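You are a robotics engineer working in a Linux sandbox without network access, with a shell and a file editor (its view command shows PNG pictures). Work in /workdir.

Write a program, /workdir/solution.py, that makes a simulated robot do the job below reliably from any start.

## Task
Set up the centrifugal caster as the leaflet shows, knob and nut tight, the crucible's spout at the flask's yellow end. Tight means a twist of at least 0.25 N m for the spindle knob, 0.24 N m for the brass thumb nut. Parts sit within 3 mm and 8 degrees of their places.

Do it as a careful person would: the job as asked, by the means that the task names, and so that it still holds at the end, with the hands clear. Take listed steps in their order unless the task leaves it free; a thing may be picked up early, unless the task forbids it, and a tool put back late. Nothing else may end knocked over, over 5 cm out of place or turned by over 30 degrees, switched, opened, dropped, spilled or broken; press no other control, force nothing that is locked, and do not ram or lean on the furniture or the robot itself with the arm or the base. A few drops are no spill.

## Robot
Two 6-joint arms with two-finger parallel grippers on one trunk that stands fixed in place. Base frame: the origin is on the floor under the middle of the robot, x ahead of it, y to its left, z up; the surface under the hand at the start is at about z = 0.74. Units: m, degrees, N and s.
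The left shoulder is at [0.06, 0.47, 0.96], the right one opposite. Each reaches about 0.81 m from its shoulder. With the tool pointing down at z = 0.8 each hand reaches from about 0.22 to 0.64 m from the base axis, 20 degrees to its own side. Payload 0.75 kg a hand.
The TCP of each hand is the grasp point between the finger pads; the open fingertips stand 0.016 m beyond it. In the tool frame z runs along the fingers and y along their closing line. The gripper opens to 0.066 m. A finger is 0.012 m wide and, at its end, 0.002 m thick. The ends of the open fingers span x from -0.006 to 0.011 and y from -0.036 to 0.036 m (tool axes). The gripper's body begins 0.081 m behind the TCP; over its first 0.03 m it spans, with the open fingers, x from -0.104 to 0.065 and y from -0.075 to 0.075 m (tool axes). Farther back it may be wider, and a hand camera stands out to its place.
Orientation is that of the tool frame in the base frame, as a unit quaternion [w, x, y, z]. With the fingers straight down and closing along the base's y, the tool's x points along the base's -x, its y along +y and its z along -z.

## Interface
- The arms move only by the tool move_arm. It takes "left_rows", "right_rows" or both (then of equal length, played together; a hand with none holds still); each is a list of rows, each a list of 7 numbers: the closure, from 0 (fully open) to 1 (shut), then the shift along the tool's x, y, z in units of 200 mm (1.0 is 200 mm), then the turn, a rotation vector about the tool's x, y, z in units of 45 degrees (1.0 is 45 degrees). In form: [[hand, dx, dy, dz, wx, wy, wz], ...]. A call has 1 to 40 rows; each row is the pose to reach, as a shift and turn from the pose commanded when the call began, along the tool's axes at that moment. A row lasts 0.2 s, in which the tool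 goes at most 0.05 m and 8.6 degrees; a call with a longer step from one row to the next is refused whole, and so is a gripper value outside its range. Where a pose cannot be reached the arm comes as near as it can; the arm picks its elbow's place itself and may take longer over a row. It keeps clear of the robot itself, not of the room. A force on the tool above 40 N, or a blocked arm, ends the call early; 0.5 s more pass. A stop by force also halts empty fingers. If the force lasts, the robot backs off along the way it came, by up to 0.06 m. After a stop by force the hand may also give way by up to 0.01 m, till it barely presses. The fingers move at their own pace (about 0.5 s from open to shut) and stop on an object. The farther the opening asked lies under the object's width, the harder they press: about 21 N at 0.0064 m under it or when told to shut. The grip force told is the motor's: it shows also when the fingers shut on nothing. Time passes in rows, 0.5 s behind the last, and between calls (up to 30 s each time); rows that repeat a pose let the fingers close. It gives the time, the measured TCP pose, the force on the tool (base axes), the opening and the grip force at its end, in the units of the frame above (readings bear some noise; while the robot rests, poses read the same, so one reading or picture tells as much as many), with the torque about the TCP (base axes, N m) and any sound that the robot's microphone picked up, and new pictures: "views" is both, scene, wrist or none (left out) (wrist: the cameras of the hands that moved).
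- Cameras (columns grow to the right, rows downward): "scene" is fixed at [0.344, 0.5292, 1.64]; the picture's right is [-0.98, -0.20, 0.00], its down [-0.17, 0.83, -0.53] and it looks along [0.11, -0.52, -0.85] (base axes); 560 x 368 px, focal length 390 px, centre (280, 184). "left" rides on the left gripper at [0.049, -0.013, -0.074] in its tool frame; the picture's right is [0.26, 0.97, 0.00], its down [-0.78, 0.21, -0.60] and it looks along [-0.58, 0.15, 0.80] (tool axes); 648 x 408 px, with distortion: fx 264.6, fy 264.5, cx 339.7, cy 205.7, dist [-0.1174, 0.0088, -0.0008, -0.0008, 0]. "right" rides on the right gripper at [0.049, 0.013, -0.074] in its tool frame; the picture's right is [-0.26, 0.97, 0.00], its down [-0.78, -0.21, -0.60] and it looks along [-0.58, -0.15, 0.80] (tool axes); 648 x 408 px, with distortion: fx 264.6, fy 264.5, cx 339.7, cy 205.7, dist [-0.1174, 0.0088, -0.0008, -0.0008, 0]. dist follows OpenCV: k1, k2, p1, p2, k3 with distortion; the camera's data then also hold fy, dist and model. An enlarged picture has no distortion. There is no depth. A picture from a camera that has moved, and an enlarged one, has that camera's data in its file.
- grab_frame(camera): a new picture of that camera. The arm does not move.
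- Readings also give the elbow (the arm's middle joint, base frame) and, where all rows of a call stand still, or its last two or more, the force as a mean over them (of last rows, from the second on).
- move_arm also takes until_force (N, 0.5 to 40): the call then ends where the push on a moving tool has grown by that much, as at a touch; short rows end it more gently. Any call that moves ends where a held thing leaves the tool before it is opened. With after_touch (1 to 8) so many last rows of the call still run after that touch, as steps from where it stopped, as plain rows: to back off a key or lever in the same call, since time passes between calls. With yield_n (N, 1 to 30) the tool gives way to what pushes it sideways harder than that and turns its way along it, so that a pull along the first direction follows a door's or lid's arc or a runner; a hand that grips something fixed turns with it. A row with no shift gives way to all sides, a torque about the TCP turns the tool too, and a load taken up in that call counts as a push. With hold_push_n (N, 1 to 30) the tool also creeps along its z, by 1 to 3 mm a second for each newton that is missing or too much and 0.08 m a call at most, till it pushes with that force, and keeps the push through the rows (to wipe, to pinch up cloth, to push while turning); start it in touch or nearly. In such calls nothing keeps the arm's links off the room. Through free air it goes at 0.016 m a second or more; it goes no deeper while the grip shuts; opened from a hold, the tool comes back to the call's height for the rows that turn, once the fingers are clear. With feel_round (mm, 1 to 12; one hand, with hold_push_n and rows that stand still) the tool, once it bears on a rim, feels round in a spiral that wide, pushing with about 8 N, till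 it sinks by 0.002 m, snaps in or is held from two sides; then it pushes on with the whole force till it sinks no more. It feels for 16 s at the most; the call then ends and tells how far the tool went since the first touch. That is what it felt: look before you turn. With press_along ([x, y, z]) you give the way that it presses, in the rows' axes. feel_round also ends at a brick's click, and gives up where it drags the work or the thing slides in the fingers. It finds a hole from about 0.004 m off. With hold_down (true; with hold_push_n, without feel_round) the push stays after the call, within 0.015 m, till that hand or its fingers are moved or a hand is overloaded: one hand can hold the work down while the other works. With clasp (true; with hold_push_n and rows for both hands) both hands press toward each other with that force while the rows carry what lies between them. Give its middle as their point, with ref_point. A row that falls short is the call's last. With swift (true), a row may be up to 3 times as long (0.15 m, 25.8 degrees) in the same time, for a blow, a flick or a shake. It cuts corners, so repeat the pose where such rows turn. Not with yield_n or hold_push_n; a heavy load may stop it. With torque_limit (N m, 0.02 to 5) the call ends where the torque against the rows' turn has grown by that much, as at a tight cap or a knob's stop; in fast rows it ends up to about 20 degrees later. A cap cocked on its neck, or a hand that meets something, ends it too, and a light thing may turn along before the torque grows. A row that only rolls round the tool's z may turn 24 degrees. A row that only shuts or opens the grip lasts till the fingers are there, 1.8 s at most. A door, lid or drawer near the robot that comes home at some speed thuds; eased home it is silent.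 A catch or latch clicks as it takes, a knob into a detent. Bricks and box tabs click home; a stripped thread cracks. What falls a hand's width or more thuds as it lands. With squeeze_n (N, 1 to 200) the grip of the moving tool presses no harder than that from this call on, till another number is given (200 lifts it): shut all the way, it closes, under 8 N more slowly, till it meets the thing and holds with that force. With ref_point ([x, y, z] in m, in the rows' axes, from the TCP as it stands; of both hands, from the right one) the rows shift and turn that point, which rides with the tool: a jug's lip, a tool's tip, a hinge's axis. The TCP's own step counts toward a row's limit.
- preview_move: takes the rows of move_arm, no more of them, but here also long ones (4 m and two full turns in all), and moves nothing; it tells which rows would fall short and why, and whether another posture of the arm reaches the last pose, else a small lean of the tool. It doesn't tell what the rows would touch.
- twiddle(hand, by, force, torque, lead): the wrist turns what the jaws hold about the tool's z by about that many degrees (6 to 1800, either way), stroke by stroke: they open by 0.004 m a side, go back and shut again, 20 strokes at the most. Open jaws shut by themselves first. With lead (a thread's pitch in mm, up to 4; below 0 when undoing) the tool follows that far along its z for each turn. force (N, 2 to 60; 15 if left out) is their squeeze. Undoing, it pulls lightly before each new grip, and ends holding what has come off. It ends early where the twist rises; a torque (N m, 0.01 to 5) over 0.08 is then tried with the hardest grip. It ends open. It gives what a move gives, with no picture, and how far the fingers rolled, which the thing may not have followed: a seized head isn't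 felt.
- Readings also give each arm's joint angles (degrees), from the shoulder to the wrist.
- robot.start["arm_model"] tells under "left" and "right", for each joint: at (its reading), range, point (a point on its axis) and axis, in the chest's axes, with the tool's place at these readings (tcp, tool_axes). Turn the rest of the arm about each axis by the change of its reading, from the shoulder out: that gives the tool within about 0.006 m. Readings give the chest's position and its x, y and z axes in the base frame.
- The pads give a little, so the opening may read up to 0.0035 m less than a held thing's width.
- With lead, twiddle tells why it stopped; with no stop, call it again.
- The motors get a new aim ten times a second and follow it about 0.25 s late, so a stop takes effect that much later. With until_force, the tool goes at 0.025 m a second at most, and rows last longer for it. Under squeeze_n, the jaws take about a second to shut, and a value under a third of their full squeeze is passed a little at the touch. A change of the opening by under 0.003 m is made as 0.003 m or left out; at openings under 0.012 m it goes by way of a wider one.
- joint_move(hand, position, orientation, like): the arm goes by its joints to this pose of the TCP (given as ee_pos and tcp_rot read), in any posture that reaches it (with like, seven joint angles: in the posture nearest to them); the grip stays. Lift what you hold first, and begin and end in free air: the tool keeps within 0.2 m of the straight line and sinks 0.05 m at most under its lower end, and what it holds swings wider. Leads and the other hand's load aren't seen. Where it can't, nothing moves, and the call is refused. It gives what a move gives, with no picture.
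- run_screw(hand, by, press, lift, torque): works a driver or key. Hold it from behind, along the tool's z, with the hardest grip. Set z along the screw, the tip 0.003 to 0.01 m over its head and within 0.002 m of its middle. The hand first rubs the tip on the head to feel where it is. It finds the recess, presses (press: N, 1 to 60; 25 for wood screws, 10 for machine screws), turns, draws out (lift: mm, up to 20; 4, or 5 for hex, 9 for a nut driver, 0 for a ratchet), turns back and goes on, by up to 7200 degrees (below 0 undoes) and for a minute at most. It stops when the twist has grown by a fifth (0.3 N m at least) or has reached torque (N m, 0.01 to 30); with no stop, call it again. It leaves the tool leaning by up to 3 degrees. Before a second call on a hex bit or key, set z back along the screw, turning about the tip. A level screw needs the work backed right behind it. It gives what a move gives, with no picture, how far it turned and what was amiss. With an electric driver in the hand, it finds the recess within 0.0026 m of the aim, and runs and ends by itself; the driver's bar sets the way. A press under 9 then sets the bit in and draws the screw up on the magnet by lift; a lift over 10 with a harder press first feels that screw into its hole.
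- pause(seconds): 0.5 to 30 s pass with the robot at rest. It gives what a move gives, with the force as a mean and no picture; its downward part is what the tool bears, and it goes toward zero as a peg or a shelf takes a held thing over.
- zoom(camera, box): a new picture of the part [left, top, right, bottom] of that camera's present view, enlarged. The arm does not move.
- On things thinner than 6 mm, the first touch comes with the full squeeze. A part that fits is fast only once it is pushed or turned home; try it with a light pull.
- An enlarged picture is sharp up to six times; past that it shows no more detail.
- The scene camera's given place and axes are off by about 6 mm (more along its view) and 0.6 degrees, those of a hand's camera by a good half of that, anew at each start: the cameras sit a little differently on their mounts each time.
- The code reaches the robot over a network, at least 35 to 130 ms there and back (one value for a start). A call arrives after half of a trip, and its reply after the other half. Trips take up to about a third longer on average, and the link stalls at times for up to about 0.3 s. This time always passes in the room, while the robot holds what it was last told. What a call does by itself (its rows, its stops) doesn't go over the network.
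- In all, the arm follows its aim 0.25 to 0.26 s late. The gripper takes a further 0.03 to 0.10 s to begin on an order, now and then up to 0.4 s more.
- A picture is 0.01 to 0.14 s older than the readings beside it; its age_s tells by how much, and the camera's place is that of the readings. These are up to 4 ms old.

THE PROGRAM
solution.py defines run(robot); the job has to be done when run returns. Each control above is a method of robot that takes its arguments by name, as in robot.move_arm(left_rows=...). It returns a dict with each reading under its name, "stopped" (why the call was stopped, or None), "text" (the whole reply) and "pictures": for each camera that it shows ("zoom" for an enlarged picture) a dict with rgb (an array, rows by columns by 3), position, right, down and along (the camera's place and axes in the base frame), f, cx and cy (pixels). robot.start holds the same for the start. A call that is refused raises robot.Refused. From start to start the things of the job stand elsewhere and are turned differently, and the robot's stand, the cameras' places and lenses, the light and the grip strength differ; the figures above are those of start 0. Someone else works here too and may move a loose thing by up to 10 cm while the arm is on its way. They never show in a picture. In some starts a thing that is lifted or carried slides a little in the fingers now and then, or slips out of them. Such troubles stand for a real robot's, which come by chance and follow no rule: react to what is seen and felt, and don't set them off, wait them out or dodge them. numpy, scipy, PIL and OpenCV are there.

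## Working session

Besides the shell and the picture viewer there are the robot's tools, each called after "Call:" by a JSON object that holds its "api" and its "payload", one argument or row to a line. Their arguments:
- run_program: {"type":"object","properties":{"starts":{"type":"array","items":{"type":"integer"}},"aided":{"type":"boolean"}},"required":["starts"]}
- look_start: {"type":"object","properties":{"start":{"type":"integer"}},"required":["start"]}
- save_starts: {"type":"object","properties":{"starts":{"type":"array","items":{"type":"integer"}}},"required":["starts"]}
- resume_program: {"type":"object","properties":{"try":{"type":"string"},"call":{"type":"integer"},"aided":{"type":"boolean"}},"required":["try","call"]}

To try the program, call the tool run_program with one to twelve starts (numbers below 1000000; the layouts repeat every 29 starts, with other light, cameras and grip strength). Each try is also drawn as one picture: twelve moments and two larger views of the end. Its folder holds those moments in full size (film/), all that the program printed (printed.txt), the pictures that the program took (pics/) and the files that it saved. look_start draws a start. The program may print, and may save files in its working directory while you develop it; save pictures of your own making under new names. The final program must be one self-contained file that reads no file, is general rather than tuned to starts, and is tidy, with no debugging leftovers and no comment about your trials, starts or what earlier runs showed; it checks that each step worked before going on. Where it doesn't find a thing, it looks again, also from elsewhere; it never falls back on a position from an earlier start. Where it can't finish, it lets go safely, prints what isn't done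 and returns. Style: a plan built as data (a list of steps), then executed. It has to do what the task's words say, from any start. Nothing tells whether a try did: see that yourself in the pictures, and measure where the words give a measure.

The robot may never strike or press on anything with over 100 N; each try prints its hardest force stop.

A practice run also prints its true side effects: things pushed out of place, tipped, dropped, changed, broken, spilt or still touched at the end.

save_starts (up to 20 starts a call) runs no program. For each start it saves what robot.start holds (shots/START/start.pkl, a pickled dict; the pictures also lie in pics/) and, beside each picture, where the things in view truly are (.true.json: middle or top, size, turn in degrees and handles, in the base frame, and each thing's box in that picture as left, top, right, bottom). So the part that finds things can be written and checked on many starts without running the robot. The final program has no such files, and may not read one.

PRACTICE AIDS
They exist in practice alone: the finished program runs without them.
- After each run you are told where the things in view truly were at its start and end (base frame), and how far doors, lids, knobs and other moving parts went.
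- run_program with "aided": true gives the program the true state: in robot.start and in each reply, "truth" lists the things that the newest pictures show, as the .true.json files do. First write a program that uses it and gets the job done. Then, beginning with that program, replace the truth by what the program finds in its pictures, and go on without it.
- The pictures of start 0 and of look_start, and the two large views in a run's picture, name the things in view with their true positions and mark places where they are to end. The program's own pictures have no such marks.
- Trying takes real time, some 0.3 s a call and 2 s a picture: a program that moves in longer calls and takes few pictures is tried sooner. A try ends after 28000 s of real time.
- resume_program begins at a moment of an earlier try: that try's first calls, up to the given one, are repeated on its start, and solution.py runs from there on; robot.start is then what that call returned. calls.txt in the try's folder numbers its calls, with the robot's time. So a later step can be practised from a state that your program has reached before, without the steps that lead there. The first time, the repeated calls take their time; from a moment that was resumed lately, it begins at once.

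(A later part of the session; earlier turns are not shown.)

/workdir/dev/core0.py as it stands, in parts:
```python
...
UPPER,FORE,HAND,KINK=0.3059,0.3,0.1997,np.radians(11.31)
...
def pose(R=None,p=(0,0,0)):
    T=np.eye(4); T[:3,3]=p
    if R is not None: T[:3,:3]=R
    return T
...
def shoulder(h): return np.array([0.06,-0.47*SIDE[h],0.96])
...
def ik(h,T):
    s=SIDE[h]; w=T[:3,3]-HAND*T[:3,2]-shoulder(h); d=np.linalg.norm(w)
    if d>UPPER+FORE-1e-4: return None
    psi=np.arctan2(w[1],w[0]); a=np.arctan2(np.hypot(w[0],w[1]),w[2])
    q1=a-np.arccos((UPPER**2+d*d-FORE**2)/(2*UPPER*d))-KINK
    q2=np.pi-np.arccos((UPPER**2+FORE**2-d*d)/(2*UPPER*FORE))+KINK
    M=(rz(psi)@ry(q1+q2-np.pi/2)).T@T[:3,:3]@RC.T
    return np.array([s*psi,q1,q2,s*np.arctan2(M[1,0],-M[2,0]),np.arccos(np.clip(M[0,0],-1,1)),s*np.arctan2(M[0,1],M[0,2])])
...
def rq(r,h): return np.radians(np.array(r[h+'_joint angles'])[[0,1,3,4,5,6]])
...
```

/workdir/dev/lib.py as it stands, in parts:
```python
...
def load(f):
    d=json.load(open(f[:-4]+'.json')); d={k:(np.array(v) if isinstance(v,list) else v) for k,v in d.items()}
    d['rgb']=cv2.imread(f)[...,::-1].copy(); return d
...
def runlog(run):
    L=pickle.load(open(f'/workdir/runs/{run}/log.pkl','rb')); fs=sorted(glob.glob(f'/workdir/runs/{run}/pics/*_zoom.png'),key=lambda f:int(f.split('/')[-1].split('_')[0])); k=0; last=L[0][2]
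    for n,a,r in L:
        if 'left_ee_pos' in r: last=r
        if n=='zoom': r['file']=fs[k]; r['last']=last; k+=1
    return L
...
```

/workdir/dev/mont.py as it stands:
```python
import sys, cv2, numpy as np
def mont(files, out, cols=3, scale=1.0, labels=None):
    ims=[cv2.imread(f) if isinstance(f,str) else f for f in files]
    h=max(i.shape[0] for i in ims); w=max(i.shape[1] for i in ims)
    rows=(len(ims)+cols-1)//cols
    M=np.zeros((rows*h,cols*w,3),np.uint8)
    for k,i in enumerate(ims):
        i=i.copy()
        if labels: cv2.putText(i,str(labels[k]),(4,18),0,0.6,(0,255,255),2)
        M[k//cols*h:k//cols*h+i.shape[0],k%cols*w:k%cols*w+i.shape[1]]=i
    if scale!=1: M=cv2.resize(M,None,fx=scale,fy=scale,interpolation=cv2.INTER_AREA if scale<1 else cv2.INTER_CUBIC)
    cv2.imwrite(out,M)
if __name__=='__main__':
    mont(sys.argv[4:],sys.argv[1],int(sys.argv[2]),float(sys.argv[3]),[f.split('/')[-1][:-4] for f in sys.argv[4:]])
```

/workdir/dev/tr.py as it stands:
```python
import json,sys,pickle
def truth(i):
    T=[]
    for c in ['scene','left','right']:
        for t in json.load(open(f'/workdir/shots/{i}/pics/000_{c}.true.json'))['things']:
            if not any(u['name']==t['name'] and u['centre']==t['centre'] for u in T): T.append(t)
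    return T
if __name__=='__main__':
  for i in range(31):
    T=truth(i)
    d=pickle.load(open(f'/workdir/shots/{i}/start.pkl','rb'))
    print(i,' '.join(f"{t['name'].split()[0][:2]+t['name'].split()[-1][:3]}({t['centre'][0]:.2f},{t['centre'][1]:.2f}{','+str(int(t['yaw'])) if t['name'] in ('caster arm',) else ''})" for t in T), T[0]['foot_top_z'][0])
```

```bash
cd /workdir; python3 dev/mont.py dev/a.png 3 0.8 shots/0/pics/000_left.png shots/3/pics/000_right.png shots/6/pics/000_left.png shots/10/pics/000_right.png shots/13/pics/000_left.png shots/19/pics/000_right.png
python3 - <<'E'
import pickle,numpy as np
B=pickle.load(open('/workdir/dev/bases.pkl','rb'))
print({k:np.round(v,3).tolist() if not isinstance(v,tuple) else v for k,v in (B.items() if isinstance(B,dict) else enumerate(B))})
L=pickle.load(open('/workdir/runs/010_start0/log.pkl','rb'))
for n,a,r in L[5:6]: print(n,a,r)
L=pickle.load(open('/workdir/runs/009_start0/log.pkl','rb'))
print([r for n,a,r in L if n=='zoom'][0])
print(L[0][2]['pictures']['left'])
E
```

```text
{0: [[-0.0, 1.0, -0.0, 0.552], [-1.0, -0.0, -0.0, 0.065], [-0.0, 0.0, 1.0, 0.74], [0.0, 0.0, 0.0, 1.0]], 1: [[0.006, 1.0, -0.0, 0.493], [-1.0, 0.006, 0.0, -0.109], [0.0, 0.0, 1.0, 0.74], [0.0, 0.0, 0.0, 1.0]], 2: [[0.002, 1.0, -0.0, 0.525], [-1.0, 0.002, -0.0, 0.011], [-0.0, 0.0, 1.0, 0.74], [0.0, 0.0, 0.0, 1.0]], 3: [[0.004, 1.0, -0.0, 0.551], [-1.0, 0.004, -0.0, 0.025], [-0.0, 0.0, 1.0, 0.74], [0.0, 0.0, 0.0, 1.0]], 4: [[0.007, 1.0, -0.0, 0.476], [-1.0, 0.007, -0.0, 0.021], [-0.0, 0.0, 1.0, 0.74], [0.0, 0.0, 0.0, 1.0]], 5: [[-0.008, 1.0, -0.0, 0.452], [-1.0, -0.008, 0.0, 0.018], [0.0, 0.0, 1.0, 0.74], [0.0, 0.0, 0.0, 1.0]], 6: [[0.003, 1.0, -0.0, 0.439], [-1.0, 0.003, 0.0, 0.077], [0.0, 0.0, 1.0, 0.74], [0.0, 0.0, 0.0, 1.0]], 7: [[-0.023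, 1.0, -0.0, 0.485], [-1.0, -0.023, -0.0, 0.122], [-0.0, 0.0, 1.0, 0.74], [0.0, 0.0, 0.0, 1.0]], 8: [[0.016, 1.0, -0.0, 0.52], [-1.0, 0.016, -0.0, 0.05], [-0.0, 0.0, 1.0, 0.74], [0.0, 0.0, 0.0, 1.0]], 9: [[0.004, 1.0, 0.0, 0.557], [-1.0, 0.004, 0.0, -0.001], [0.0, -0.0, 1.0, 0.74], [0.0, 0.0, 0.0, 1.0]], 10: [[-0.001, 1.0, 0.0, 0.602], [-1.0, -0.001, 0.0, 0.028], [0.0, -0.0, 1.0, 0.74], [0.0, 0.0, 0.0, 1.0]], 11: [[-0.001, 1.0, -0.0, 0.549], [-1.0, -0.001, -0.0, 0.016], [-0.0, 0.0, 1.0, 0.74], [0.0, 0.0, 0.0, 1.0]], 12: [[-0.013, 1.0, -0.0, 0.51], [-1.0, -0.013, -0.0, 0.056], [-0.0, 0.0, 1.0, 0.74], [0.0, 0.0, 0.0, 1.0]], 13: [[0.068, 0.998, 0.0, 0.501], [-0.998, 0.068, 0.0, 0.035], [0.0, -0.0, 1.0, 0.74], [0.0, 0.0, 0.0, 1.0]], 14: [[0.011, 1.0, -0.0, 0.519], [-1.0, 0.011, 0.0, -0.05], [0.0, 0.0, 1.0, 0.74], [0.0, 0.0, 0.0, 1.0]], 15: [[0.008, 1.0, 0.0, 0.492], [-1.0, 0.008, 0.0, -0.042], [0.0, -0.0, 1.0, 0.74], [0.0, 0.0, 0.0, 1.0]], 16: [[-0.005, 1.0, -0.0, 0.45], [-1.0, -0.005, -0.0, -0.088], [-0.0, 0.0, 1.0, 0.74], [0.0, 0.0, 0.0, 1.0]], 17: [[0.01, 1.0, -0.0, 0.558], [-1.0, 0.01, 0.0, 0.063], [0.0, 0.0, 1.0, 0.74], [0.0, 0.0, 0.0, 1.0]], 18: [[0.011, 1.0, -0.0, 0.465], [-1.0, 0.011, -0.0, 0.023], [-0.0, 0.0, 1.0, 0.74], [0.0, 0.0, 0.0, 1.0]], 19: [[-0.011, 1.0, 0.0, 0.611], [-1.0, -0.011, -0.0, -0.025], [-0.0, -0.0, 1.0, 0.74], [0.0, 0.0, 0.0, 1.0]], 20: [[-0.013, 1.0, 0.0, 0.419], [-1.0, -0.013, -0.0, 0.071], [-0.0, -0.0, 1.0, 0.74], [0.0, 0.0, 0.0, 1.0]], 21: [[0.018, 1.0, 0.0, 0.552], [-1.0, 0.018, -0.0, 0.159], [-0.0, -0.0, 1.0, 0.74], [0.0, 0.0, 0.0, 1.0]], 22: [[-0.005, 1.0, -0.0, 0.468], [-1.0, -0.005, -0.0, -0.038], [-0.0, 0.0, 1.0, 0.74], [0.0, 0.0, 0.0, 1.0]], 23: [[0.006, 1.0, -0.0, 0.554], [-1.0, 0.006, 0.0, -0.054], [0.0, 0.0, 1.0, 0.74], [0.0, 0.0, 0.0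, 1.0]], 24: [[-0.067, 0.998, -0.0, 0.481], [-0.998, -0.067, -0.0, -0.077], [-0.0, -0.0, 1.0, 0.74], [0.0, 0.0, 0.0, 1.0]], 25: [[0.012, 1.0, 0.0, 0.511], [-1.0, 0.012, 0.0, 0.051], [0.0, -0.0, 1.0, 0.74], [0.0, 0.0, 0.0, 1.0]], 26: [[0.008, 1.0, -0.0, 0.565], [-1.0, 0.008, -0.0, 0.06], [-0.0, 0.0, 1.0, 0.74], [0.0, 0.0, 0.0, 1.0]], 27: [[0.002, 1.0, -0.0, 0.565], [-1.0, 0.002, 0.0, 0.057], [0.0, 0.0, 1.0, 0.74], [0.0, 0.0, 0.0, 1.0]], 28: [[-0.001, 1.0, -0.0, 0.506], [-1.0, -0.001, -0.0, 0.161], [-0.0, 0.0, 1.0, 0.74], [0.0, 0.0, 0.0, 1.0]]}
pause {'seconds': 0.5} {'stopped': None, 'text': 'time: 5.9\nleft_ee_pos: [0.5505, 0.0648, 0.8798]\nleft_tcp_rot: [0.185, 0.331, 0.923, -0.066]\nleft_wrist_force: [-6.3, 5.0, 0.7]\nleft_mean force: [-6.25, 5.27, 0.59]\nleft_ft_torque: [0.07, 0.13, 0.01]\nleft_finger_gap: 0.0659\nleft_gripper_force: 0.1\nleft_joint angles: [39.6, 48.4, 0.0, 51.4, -0.1, 57.7, 0.3]\nleft_elbow: [0.2631, 0.3019, 1.115]\nright_ee_pos: [0.2776, -0.0834, 1.0672]\nright_tcp_rot: [-0.003, -0.002, 1.0, -0.005]\nright_wrist_force: [0.5, 1.1, -0.2]\nright_mean force: [0.26, -0.26, 0.01]\nright_ft_torque: [-0.04, 0.06, -0.01]\nright_finger_gap: 0.0659\nright_gripper_force: 0.1\nright_joint angles: [60.6, 17.8, 0.0, 64.6, 0.1, 98.2, 60.4]\nright_elbow: [0.1331, -0.3411, 1.2272]\nchest position: [0.0, 0.0001, 0.96]\nchest axes: [[1.0, 0.0, 0.0], [0.0, 1.0, 0.0], [0.0, 0.0, 1.0]]', 'time': 5.9, 'left_ee_pos': [0.5505, 0.0648, 0.8798], 'left_tcp_rot': [0.185, 0.331, 0.923, -0.066], 'left_wrist_force': [-6.3, 5.0, 0.7], 'left_mean force': [-6.25, 5.27, 0.59], 'left_ft_torque': [0.07, 0.13, 0.01], 'left_finger_gap': 0.0659, 'left_gripper_force': 0.1, 'left_joint angles': [39.6, 48.4, 0.0, 51.4, -0.1, 57.7, 0.3], 'left_elbow': [0.2631, 0.3019, 1.115], 'right_ee_pos': [0.2776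, -0.0834, 1.0672], 'right_tcp_rot': [-0.003, -0.002, 1.0, -0.005], 'right_wrist_force': [0.5, 1.1, -0.2], 'right_mean force': [0.26, -0.26, 0.01], 'right_ft_torque': [-0.04, 0.06, -0.01], 'right_finger_gap': 0.0659, 'right_gripper_force': 0.1, 'right_joint angles': [60.6, 17.8, 0.0, 64.6, 0.1, 98.2, 60.4], 'right_elbow': [0.1331, -0.3411, 1.2272], 'chest position': [0.0, 0.0001, 0.96], 'chest axes': [[1.0, 0.0, 0.0], [0.0, 1.0, 0.0], [0.0, 0.0, 1.0]], 'truth': [{'name': 'caster arm', 'centre': [0.359, 0.116, 0.773], 'size': [0.332, 0.04, 0.066], 'yaw': -87.0, 'tilt': 0, 'foot_top_z': [0.74, 0.806]}, {'name': 'spindle collar', 'centre': [0.604, 0.298, 0.745], 'size': [0.032, 0.032, 0.01], 'yaw': -92.0, 'tilt': 0, 'foot_top_z': [0.74, 0.75]}, {'name': 'large counterweight', 'centre': [0.46, 0.178, 0.746], 'size': [0.052, 0.052, 0.012], 'yaw': 74.0, 'tilt': 0, 'foot_top_z': [0.74, 0.752]}, {'name': 'large counterweight', 'centre': [0.675, 0.251, 0.746], 'size': [0.052, 0.052, 0.012], 'yaw': 68.0, 'tilt': 0, 'foot_top_z': [0.74, 0.752]}, {'name': 'small counterweight', 'centre': [0.518, 0.269, 0.746], 'size': [0.04, 0.04, 0.012], 'yaw': 152.0, 'tilt': 0, 'foot_top_z': [0.74, 0.752]}, {'name': 'crucible carriage', 'centre': [0.369, -0.235, 0.748], 'size': [0.064, 0.05, 0.016], 'yaw': 160.0, 'tilt': 0, 'foot_top_z': [0.74, 0.756]}, {'name': 'crucible', 'centre': [0.459, -0.217, 0.758], 'size': [0.066, 0.038, 0.036], 'yaw': 124.0, 'tilt': 0, 'foot_top_z': [0.74, 0.776]}, {'name': 'flask cradle', 'centre': [0.518, -0.313, 0.752], 'size': [0.04, 0.056, 0.025], 'yaw': 103.0, 'tilt': 0, 'foot_top_z': [0.74, 0.765]}, {'name': 'plaster flask', 'centre': [0.684, -0.201, 0.771], 'size': [0.05, 0.05, 0.06], 'yaw': -126.0, 'tilt': 90, 'foot_top_z': [0.745, 0.797]}, {'name': 'spindle knob',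 'centre': [0.515, 0.348, 0.75], 'size': [0.042, 0.042, 0.02], 'yaw': 70.0, 'tilt': 0, 'foot_top_z': [0.74, 0.76]}, {'name': 'brass thumb nut', 'centre': [0.446, 0.288, 0.747], 'size': [0.031, 0.031, 0.014], 'yaw': -137.0, 'tilt': 0, 'foot_top_z': [0.74, 0.754]}, {'name': 'leaflet', 'centre': [0.846, 0.084, 0.873], 'size': [0.42, 0.193, 0.265], 'yaw': -95.0, 'tilt': 0, 'foot_top_z': [0.74, 1.005]}, {'name': 'flask rest', 'centre': [0.685, -0.2, 0.746], 'size': [0.072, 0.068, 0.012], 'yaw': -126.0, 'tilt': 0, 'foot_top_z': [0.74, 0.752]}], 'pictures': {}}
{'stopped': None, 'text': '4.59 times; it has an f, cx and cy of its own', '4.59 times; it has an f, cx and cy of its own': '', 'truth': [{'name': 'caster arm', 'centre': [0.359, 0.116, 0.773], 'size': [0.332, 0.04, 0.066], 'yaw': -87.0, 'tilt': 0, 'foot_top_z': [0.74, 0.806]}, {'name': 'spindle collar', 'centre': [0.604, 0.298, 0.745], 'size': [0.032, 0.032, 0.01], 'yaw': -92.0, 'tilt': 0, 'foot_top_z': [0.74, 0.75]}, {'name': 'large counterweight', 'centre': [0.46, 0.178, 0.746], 'size': [0.052, 0.052, 0.012], 'yaw': 74.0, 'tilt': 0, 'foot_top_z': [0.74, 0.752]}, {'name': 'large counterweight', 'centre': [0.675, 0.251, 0.746], 'size': [0.052, 0.052, 0.012], 'yaw': 68.0, 'tilt': 0, 'foot_top_z': [0.74, 0.752]}, {'name': 'small counterweight', 'centre': [0.518, 0.269, 0.746], 'size': [0.04, 0.04, 0.012], 'yaw': 152.0, 'tilt': 0, 'foot_top_z': [0.74, 0.752]}, {'name': 'crucible carriage', 'centre': [0.369, -0.235, 0.748], 'size': [0.064, 0.05, 0.016], 'yaw': 160.0, 'tilt': 0, 'foot_top_z': [0.74, 0.756]}, {'name': 'crucible', 'centre': [0.459, -0.217, 0.758], 'size': [0.066, 0.038, 0.036], 'yaw': 124.0, 'tilt': 0, 'foot_top_z': [0.74, 0.776]}, {'name': 'flask cradle', 'centre': [0.518, -0.313, 0.752], 'size': [0.04, 0.056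, 0.025], 'yaw': 103.0, 'tilt': 0, 'foot_top_z': [0.74, 0.765]}, {'name': 'plaster flask', 'centre': [0.684, -0.201, 0.771], 'size': [0.05, 0.05, 0.06], 'yaw': -126.0, 'tilt': 90, 'foot_top_z': [0.745, 0.797]}, {'name': 'spindle knob', 'centre': [0.515, 0.348, 0.75], 'size': [0.042, 0.042, 0.02], 'yaw': 70.0, 'tilt': 0, 'foot_top_z': [0.74, 0.76]}, {'name': 'brass thumb nut', 'centre': [0.446, 0.288, 0.747], 'size': [0.031, 0.031, 0.014], 'yaw': -137.0, 'tilt': 0, 'foot_top_z': [0.74, 0.754]}, {'name': 'green wax ring', 'centre': [0.4, -0.465, 0.764], 'size': [0.016, 0.023, 0.039], 'yaw': 0.0, 'tilt': 0, 'foot_top_z': [0.745, 0.784]}, {'name': 'pink wax ring', 'centre': [0.4, -0.415, 0.765], 'size': [0.01, 0.021, 0.04], 'yaw': 0.0, 'tilt': 0, 'foot_top_z': [0.745, 0.785]}, {'name': 'pink wax ring', 'centre': [0.4, -0.515, 0.765], 'size': [0.01, 0.021, 0.04], 'yaw': 0.0, 'tilt': 0, 'foot_top_z': [0.745, 0.785]}, {'name': 'green wax ring', 'centre': [0.45, -0.515, 0.764], 'size': [0.016, 0.023, 0.039], 'yaw': 0.0, 'tilt': 0, 'foot_top_z': [0.745, 0.784]}, {'name': 'pattern block', 'centre': [0.5, -0.465, 0.747], 'size': [0.144, 0.244, 0.014], 'yaw': -90.0, 'tilt': 0, 'foot_top_z': [0.74, 0.754]}], 'pictures': {'zoom': {'position': array([0.344 , 0.5292, 1.64  ]), 'right': array([-0.9791, -0.2032,  0.    ]), 'down': array([-0.1717,  0.8275, -0.5345]), 'along': array([ 0.1086, -0.5234, -0.8451]), 'f': 1792.5, 'cx': 482.0, 'cy': 117.4, 'age_s': 0.081}}, 'tag': 'base'}
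{'position': array([0.328 , 0.1716, 1.0936]), 'right': array([-0.2548,  0.9669,  0.0109]), 'down': array([0.7807, 0.1991, 0.5924]), 'along': array([ 0.5706,  0.1595, -0.8056]), 'f': 264.6, 'cx': 339.7, 'cy': 205.7, 'fy': 264.5, 'dist': array([-0.1174,  0.0088, -0.0008, -0.0008,  0.    ]), 'model': 'radial', 'age_s': 0.04}
```

View /workdir/dev/a.png

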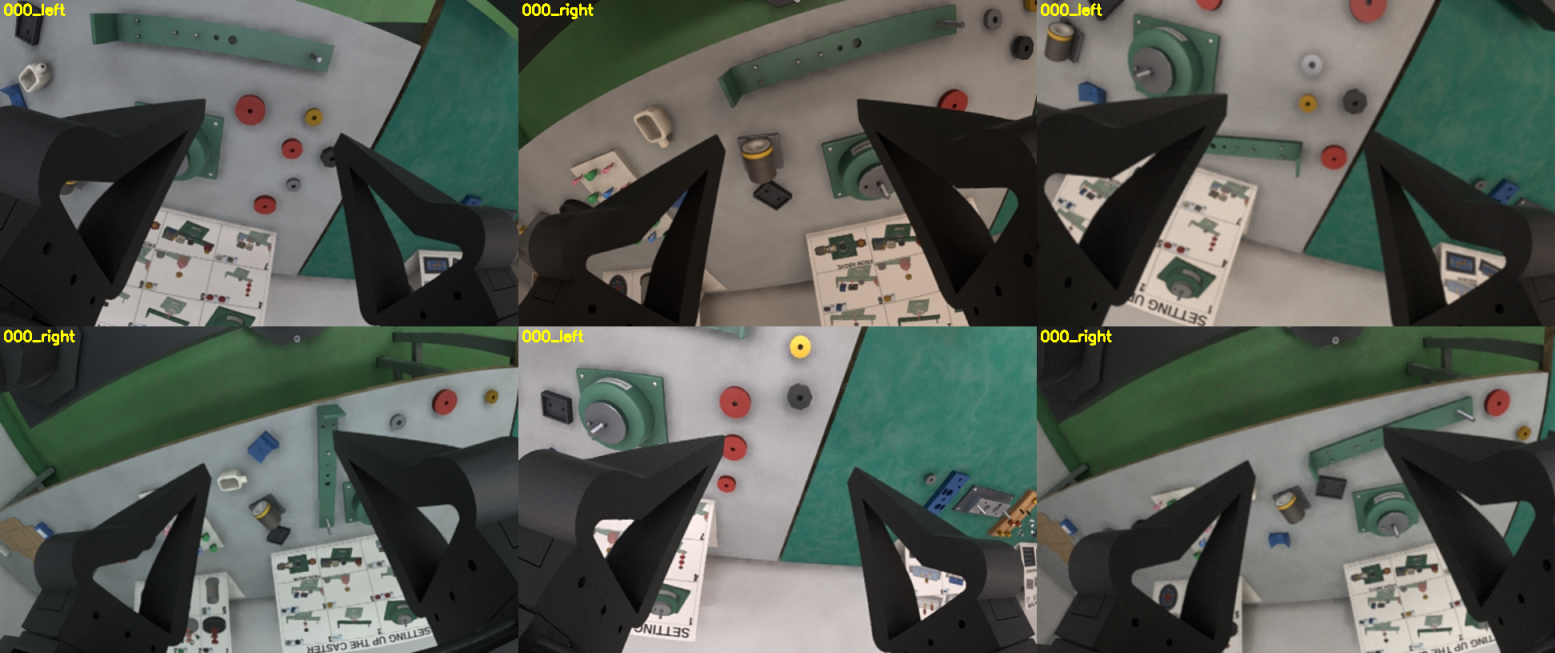

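```bash
cd /workdir; cat dev/e3.py; cat > dev/t11.py <<'E'
import pickle,numpy as np
exec(open('/workdir/dev/core0.py').read())
rows=[]
for run in ('008_start0','009_start0','009_start29','010_start0'):
    L=pickle.load(open(f'/workdir/runs/{run}/log.pkl','rb')); last=L[0][2]
    for n,a,r in L[1:]:
        if n=='joint_move':
            h=a['hand']; T=pose(Rot.from_quat(a['orientation'],scalar_first=True).as_matrix(),a['position']); qc=ik(h,T); q=rq(r,h); d=q-rq(last,h)
            if qc is not None and run!='009_start29':
                w=T[:3,3]-HAND*T[:3,2]-shoulder(h); t=T[:3,3]-shoulder(h)
                print(h[0],'re %.2f rw %.2f rt %.2f'%(UPPER*np.sin(q[1]+KINK),np.hypot(*w[:2]),np.hypot(*t[:2])),np.round(np.degrees(d)).astype(int),np.round(np.degrees(q-qc),2))
        if 'left_ee_pos' in r: last=r
E
python3 dev/t11.py | head -50
```

```text
def main(R):
    B=np.array([0.5536,0.063,0.79]); h='left'
    T=reach(h,B+[0,0,0.10],None,0.57); R.jm(h,T); q0=ik(h,T)
    def rec(q,t):
        r=R.pause(seconds=0.5); r=R.log[-1][2]; r['q']=q; zoomat(R,h,r,B-[0,0,0.01],0.08); tag(R,t)
    for k in range(6):
        r=R.pause(seconds=0.5); print(r['time'],np.degrees(rq(r,h)-q0),r[h+'_ee_pos'],r[h+'_wrist_force'],r[h+'_ft_torque'])
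    for js in ((0,),(1,),(2,),(3,),(4,),(5,)):
        for a in (1,2,3,2.5,2,1.5,1,0.5,0,-1,-2,-3,-2.5,-2,-1.5,-1,-.5,0):
            q=q0.copy(); q[list(js)]+=np.radians(a)*(0.6 if js[0]<3 else 1.5)
            R.mv(h,fk(h,q)); R.log[-1][2]['q']=q; rec(q,js)
l re 0.21 rw 0.50 rt 0.50 [ -2  18 -19   0   2  -8] [ 0.23  0.44  0.69  0.   -0.02  0.26]
l re 0.27 rw 0.57 rt 0.70 [  0  20 -18   0 -40 -14] [ 0.13  0.54  0.67 -0.2   0.59  0.63]
l re 0.27 rw 0.57 rt 0.64 [-11   1  -1   0  20  -2] [ 0.02  0.41  0.85  0.1  -0.66 -0.08]
l re 0.27 rw 0.57 rt 0.60 [ 11   1   0   0  10 -18] [-0.16  1.5  -0.29 -0.   -0.21  0.5 ]
l re 0.14 rw 0.36 rt 0.36 [  1 -36  74   0 -29   0] [-0.08  2.08 -0.19 -0.1   0.21  0.1 ]
l re 0.18 rw 0.43 rt 0.43 [  9  10 -18   0   7   0] [-0.11  0.25  0.8  -0.2  -0.25 -0.1 ]
l re 0.24 rw 0.52 rt 0.52 [  7  15 -28   0  14   0] [-0.24  0.44  0.64  0.    0.03 -0.1 ]
l re 0.26 rw 0.54 rt 0.54 [-39   5  -6   0   1   0] [ 0.15  0.37  0.86 -0.1  -0.14 -0.1 ]
l re 0.20 rw 0.44 rt 0.44 [ -3 -16  32   0 -14   0] [ 0.09  2.54 -0.39 -0.1   0.36 -0.3 ]
l re 0.17 rw 0.40 rt 0.40 [10 -6 11  0 -5  0] [-0.24  2.5  -0.55 -0.1   0.45  0.1 ]
l re -0.04 rw 0.25 rt 0.25 [ -9 -42   5   0  35   0] [ 0.24  1.57 -0.29 -0.1  -0.18  0.  ]
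r re 0.14 rw 0.36 rt 0.36 [-23  -1  52   0 -49 -60] [ 0.15  1.99 -0.37  0.    0.37  0.2 ]
r re 0.19 rw 0.44 rt 0.44 [ -5  10 -21   0  10   0] [ 0.22  0.31  0.81 -0.1  -0.22 -0.1 ]
r re 0.20 rw 0.45 rt 0.45 [-13   2  -3   0   0   0] [ 0.28  0.13  0.9   0.   -0.23  0.  ]
r re 0.28 rw 0.58 rt 0.65 [  4  26 -49   0   0   0] [-0.02  0.77  0.21 -0.1   0.72 -0.1 ]
l re -0.10 rw 0.19 rt 0.19 [-36 -43  31   0  13 -42] [ 0.19  1.36 -0.45  0.   -0.11  0.2 ]
r re -0.10 rw 0.19 rt 0.19 [-54 -48  46   0   2 -60] [ 0.29  1.36 -0.35  0.   -0.11  0.2 ]
l re 0.19 rw 0.46 rt 0.49 [ 14  58 -20   0 -48  20] [-0.18  0.37  0.59  0.    0.44 -0.28]
l re 0.26 rw 0.55 rt 0.62 [ 19  19 -38   0  10 -60] [-0.21  0.35  0.98 -0.1  -0.12  0.4 ]
l re 0.26 rw 0.54 rt 0.62 [ 0  0  5  0 -6 69] [-0.01  2.99 -0.17  0.1   0.49 -0.6 ]
l re 0.23 rw 0.51 rt 0.62 [  0  -9  12   0 -14 -29] [-0.01  2.91 -0.31 -0.1   0.5   0.3 ]
l re 0.24 rw 0.54 rt 0.62 [  0   4 -26   0  29   0] [-0.01  0.6   0.57 -0.   -0.07  0.  ]
l re 0.03 rw 0.20 rt 0.29 [ -3 -48 106  -1 -60 -13] [ 0.29  1.55 -0.38 -1.1   0.53  1.38]
l re 0.13 rw 0.36 rt 0.36 [  3  19 -32   0  37   6] [-0.18 -0.03  0.85  0.1  -0.52 -0.38]
l re 0.10 rw 0.28 rt 0.36 [ 12  -5  17  -1 -35  21] [-0.1   1.9  -0.39 -0.8   0.69  0.7 ]
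l re 0.20 rw 0.46 rt 0.46 [  1  22 -43   1  45  73] [-0.11  0.25  0.85  0.1  -0.39 -0.48]
l re 0.16 rw 0.37 rt 0.45 [  4 -11  23   0 -36 -78] [-0.26  2.35 -0.34  0.2   0.4   0.04]
l re 0.26 rw 0.54 rt 0.54 [  2  26 -53   0  51  66] [-0.12  0.51  0.54  0.2  -0.05 -0.41]
l re 0.18 rw 0.39 rt 0.47 [-45 -21  48   0 -51 -90] [ 0.23  2.31 -0.23 -0.1   0.52  0.7 ]
l re 0.27 rw 0.56 rt 0.56 [  6  27 -56   0  53  89] [-0.21  0.67  0.5   0.    0.02 -0.3 ]
l re 0.11 rw 0.29 rt 0.37 [ -5 -42  79   0 -61 -71] [ 0.06  1.83 -0.37  0.4   0.65 -0.4 ]
l re 0.19 rw 0.45 rt 0.45 [ -2  19 -38   0  42 -33] [-0.02  0.2   0.84  0.   -0.44  0.31]
l re 0.08 rw 0.25 rt 0.33 [ 17 -24  46  -1 -46  56] [-0.14  1.81 -0.41 -0.7   0.51  0.94]
l re 0.17 rw 0.41 rt 0.41 [ -8  19 -37   0  42 -85] [ 0.01  0.29  0.61  0.1  -0.2   0.06]
l re 0.22 rw 0.48 rt 0.56 [  1  12 -17   0 -20  85] [-0.11  0.45  0.83 -0.2   0.22 -0.01]
l re 0.29 rw 0.58 rt 0.65 [  -6   22  -44    0   26 -104] [ 0.11  0.45  0.95 -0.1  -0.4   0.44]
l re -0.10 rw 0.19 rt 0.19 [-11 -88  67   0  40  81] [ 0.09  1.16 -0.25  0.   -0.11 -0.6 ]
r re 0.19 rw 0.46 rt 0.49 [ 14  58 -20   0 -48  20] [-0.18  0.37  0.59 -0.1   0.64 -0.08]
r re 0.26 rw 0.56 rt 0.66 [ 27  21 -39   0   0  20] [-0.1   0.41  0.98  0.1   0.32 -0.3 ]
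r re 0.26 rw 0.55 rt 0.66 [  0   0   4   0  -6 -70] [-0.1   2.47 -0.24  0.1   0.67  0.2 ]
r re 0.24 rw 0.52 rt 0.66 [  0  -8  14   0 -18  29] [-0.1   3.12 -0.41  0.5   0.78 -1.  ]
r re 0.25 rw 0.55 rt 0.66 [  0   3 -26   0  32   0] [ 0.    0.26  1.33  0.1  -0.69 -0.4 ]
r re 0.05 rw 0.20 rt 0.29 [ -8 -46 106  -1 -51   7] [ 0.15  1.42 -0.41 -0.8   0.79  0.6 ]
r re 0.15 rw 0.38 rt 0.38 [ -6  21 -36   1  40 -74] [ 0.25  0.08  0.77 -0.2  -0.35  0.63]
r re 0.10 rw 0.29 rt 0.37 [ -1 -10  19   0 -33  64] [ 0.09  1.89 -0.22  0.2   0.33 -0.87]
r re 0.21 rw 0.48 rt 0.48 [  4  25 -47   0  46 106] [-0.12  0.15  0.9   0.   -0.55 -0.16]
r re 0.12 rw 0.30 rt 0.39 [-14 -22  44   0 -46 -88] [ 0.12  2.05 -0.38  0.4   0.53  0.14]
r re 0.21 rw 0.48 rt 0.48 [ -7  22 -44   0  45 -96] [ 0.18  0.23  0.84 -0.1  -0.47  0.25]
r re 0.23 rw 0.50 rt 0.58 [  8   3  -6   0 -22  81] [-0.19  0.47  0.68  0.1   0.55 -0.76]
r re 0.28 rw 0.58 rt 0.66 [  1  19 -37   0  19  39] [-0.07  0.28  1.36  0.   -0.54 -0.16]
```

```bash
cd /workdir; cat dev/t2.py | head -50; python3 - <<'E'
import sys; sys.path.insert(0,'/workdir/dev')
from lib import *
L=runlog('009_start0')
print([(r.get('tag'),r['file'].split('/')[-1][:3]) for n,a,r in L if n=='zoom'])
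fs=[r['file'] for n,a,r in L if n=='zoom' and any(k in str(r.get('tag')) for k in ('nut','knob','collar'))]
L=runlog('009_start29')
fs+=[r['file'] for n,a,r in L if n=='zoom' and any(k in str(r.get('tag')) for k in ('nut','knob','collar'))]
mont(fs,'/workdir/dev/a.png',4,0.7)
E
```

```text
from dims import *
from tr import truth
TT={}
for t in truth(0):
    if t['name'] in NAMES: TT[NAMES[t['name']]]=truepose(t)
TT['base']=pose([0.5536,0.063,0.74],rz(-90*DEG))
O={}
for run in ('009_start0','009_start29'):
    L=runlog(run); J={}
    for n,a,r in L:
        if r.get('tag')=='finger' and r['last'][a['camera']+'_finger_gap']>0.06:
            h=a['camera'];d=load(r['file']);car=rpose(r['last'],h);pic=Picture(d,inv(car)@camera_pose(d));b=Body('jaws',np.eye(4))
            locate(pic,np.eye(4),b,50,3); fit([pic],np.eye(4),slack(),{b:slack(5,5,.01,.01)},reach=40); fit([pic],np.eye(4),slack(),{b:slack(5,5,.01,.01)},reach=10);b.held=True;J[h]=b
            print(run,h,between(np.eye(4),b.T)/slack(1,1,1,1),b.support); O.setdefault('jaws',[]).append((pic,car,b,[]))
    for n,a,r in L:
        t=r.get('tag')
        if t in(None,'finger'): continue
        h=a['camera'];d=load(r['file']);car=camera_pose(d) if h=='scene' else rpose(r['last'],h);pic=Picture(d,inv(car)@camera_pose(d));scr=[J[h]] if h in J else []
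        for k in (['base','arm'] if t=='both' else [NAMES.get(t,t)]):
            b=Body(k,TT[k]); z=apply(inv(car@pic.mount),b.T[:3,3])[2]
            locate(pic,car,b,(0.012 if k=='arm' and h!='scene' else 0.025)*pic.f/abs(z),4,(-4,0,4),scr)
            fit([pic],car,slack(),{b:slack(10,10,3,3)},scr,reach=20);fit([pic],car,slack(),{b:slack(10,10,3,3)},scr,reach=10)
            O.setdefault(k,[]).append((pic,car,b,scr))
if __name__=='__main__':
  for k,fixed in dict(jaws='a1 be',base='hr pe pr',arm='ez',collar='r n',knob='h n',nut='h n',large='r n',carriage='x',cradle='y',crucible='y',flask='r').items():
    if len(sys.argv)>1 and k not in sys.argv: continue
    refine(O[k],k,[n for n in D[k] if n not in fixed.split()],8,prior=0.7)
  savedims()
[('base', '005'), ('both', '006'), ('finger', '009'), ('finger', '012'), ('finger', '014'), ('finger', '016'), ('finger', '019'), ('base', '022'), ('base', '023'), ('base', '027'), ('base', '028'), ('base', '032'), ('base', '035'), ('caster arm', '039'), ('caster arm', '040'), ('caster arm', '044'), ('caster arm', '045'), ('caster arm', '048'), ('caster arm', '049'), ('caster arm', '053'), ('caster arm', '054'), ('caster arm', '058'), ('caster arm', '059'), ('caster arm', '062'), ('caster arm', '063'), ('spindle collar', '067'), ('spindle collar', '071'), ('spindle knob', '074'), ('spindle knob', '078'), ('brass thumb nut', '082'), ('brass thumb nut', '085'), ('large counterweight', '089'), ('large counterweight', '093'), ('finger', '098'), ('finger', '100'), ('finger', '102'), ('finger', '105'), ('finger', '107'), ('base', '111'), ('base', '112'), ('base', '115'), ('base', '116'), ('base', '120'), ('base', '123'), ('crucible carriage', '127'), ('crucible carriage', '130'), ('crucible', '134'), ('crucible', '137'), ('flask cradle',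 '141'), ('flask cradle', '144'), ('plaster flask', '148'), ('plaster flask', '151')]
```

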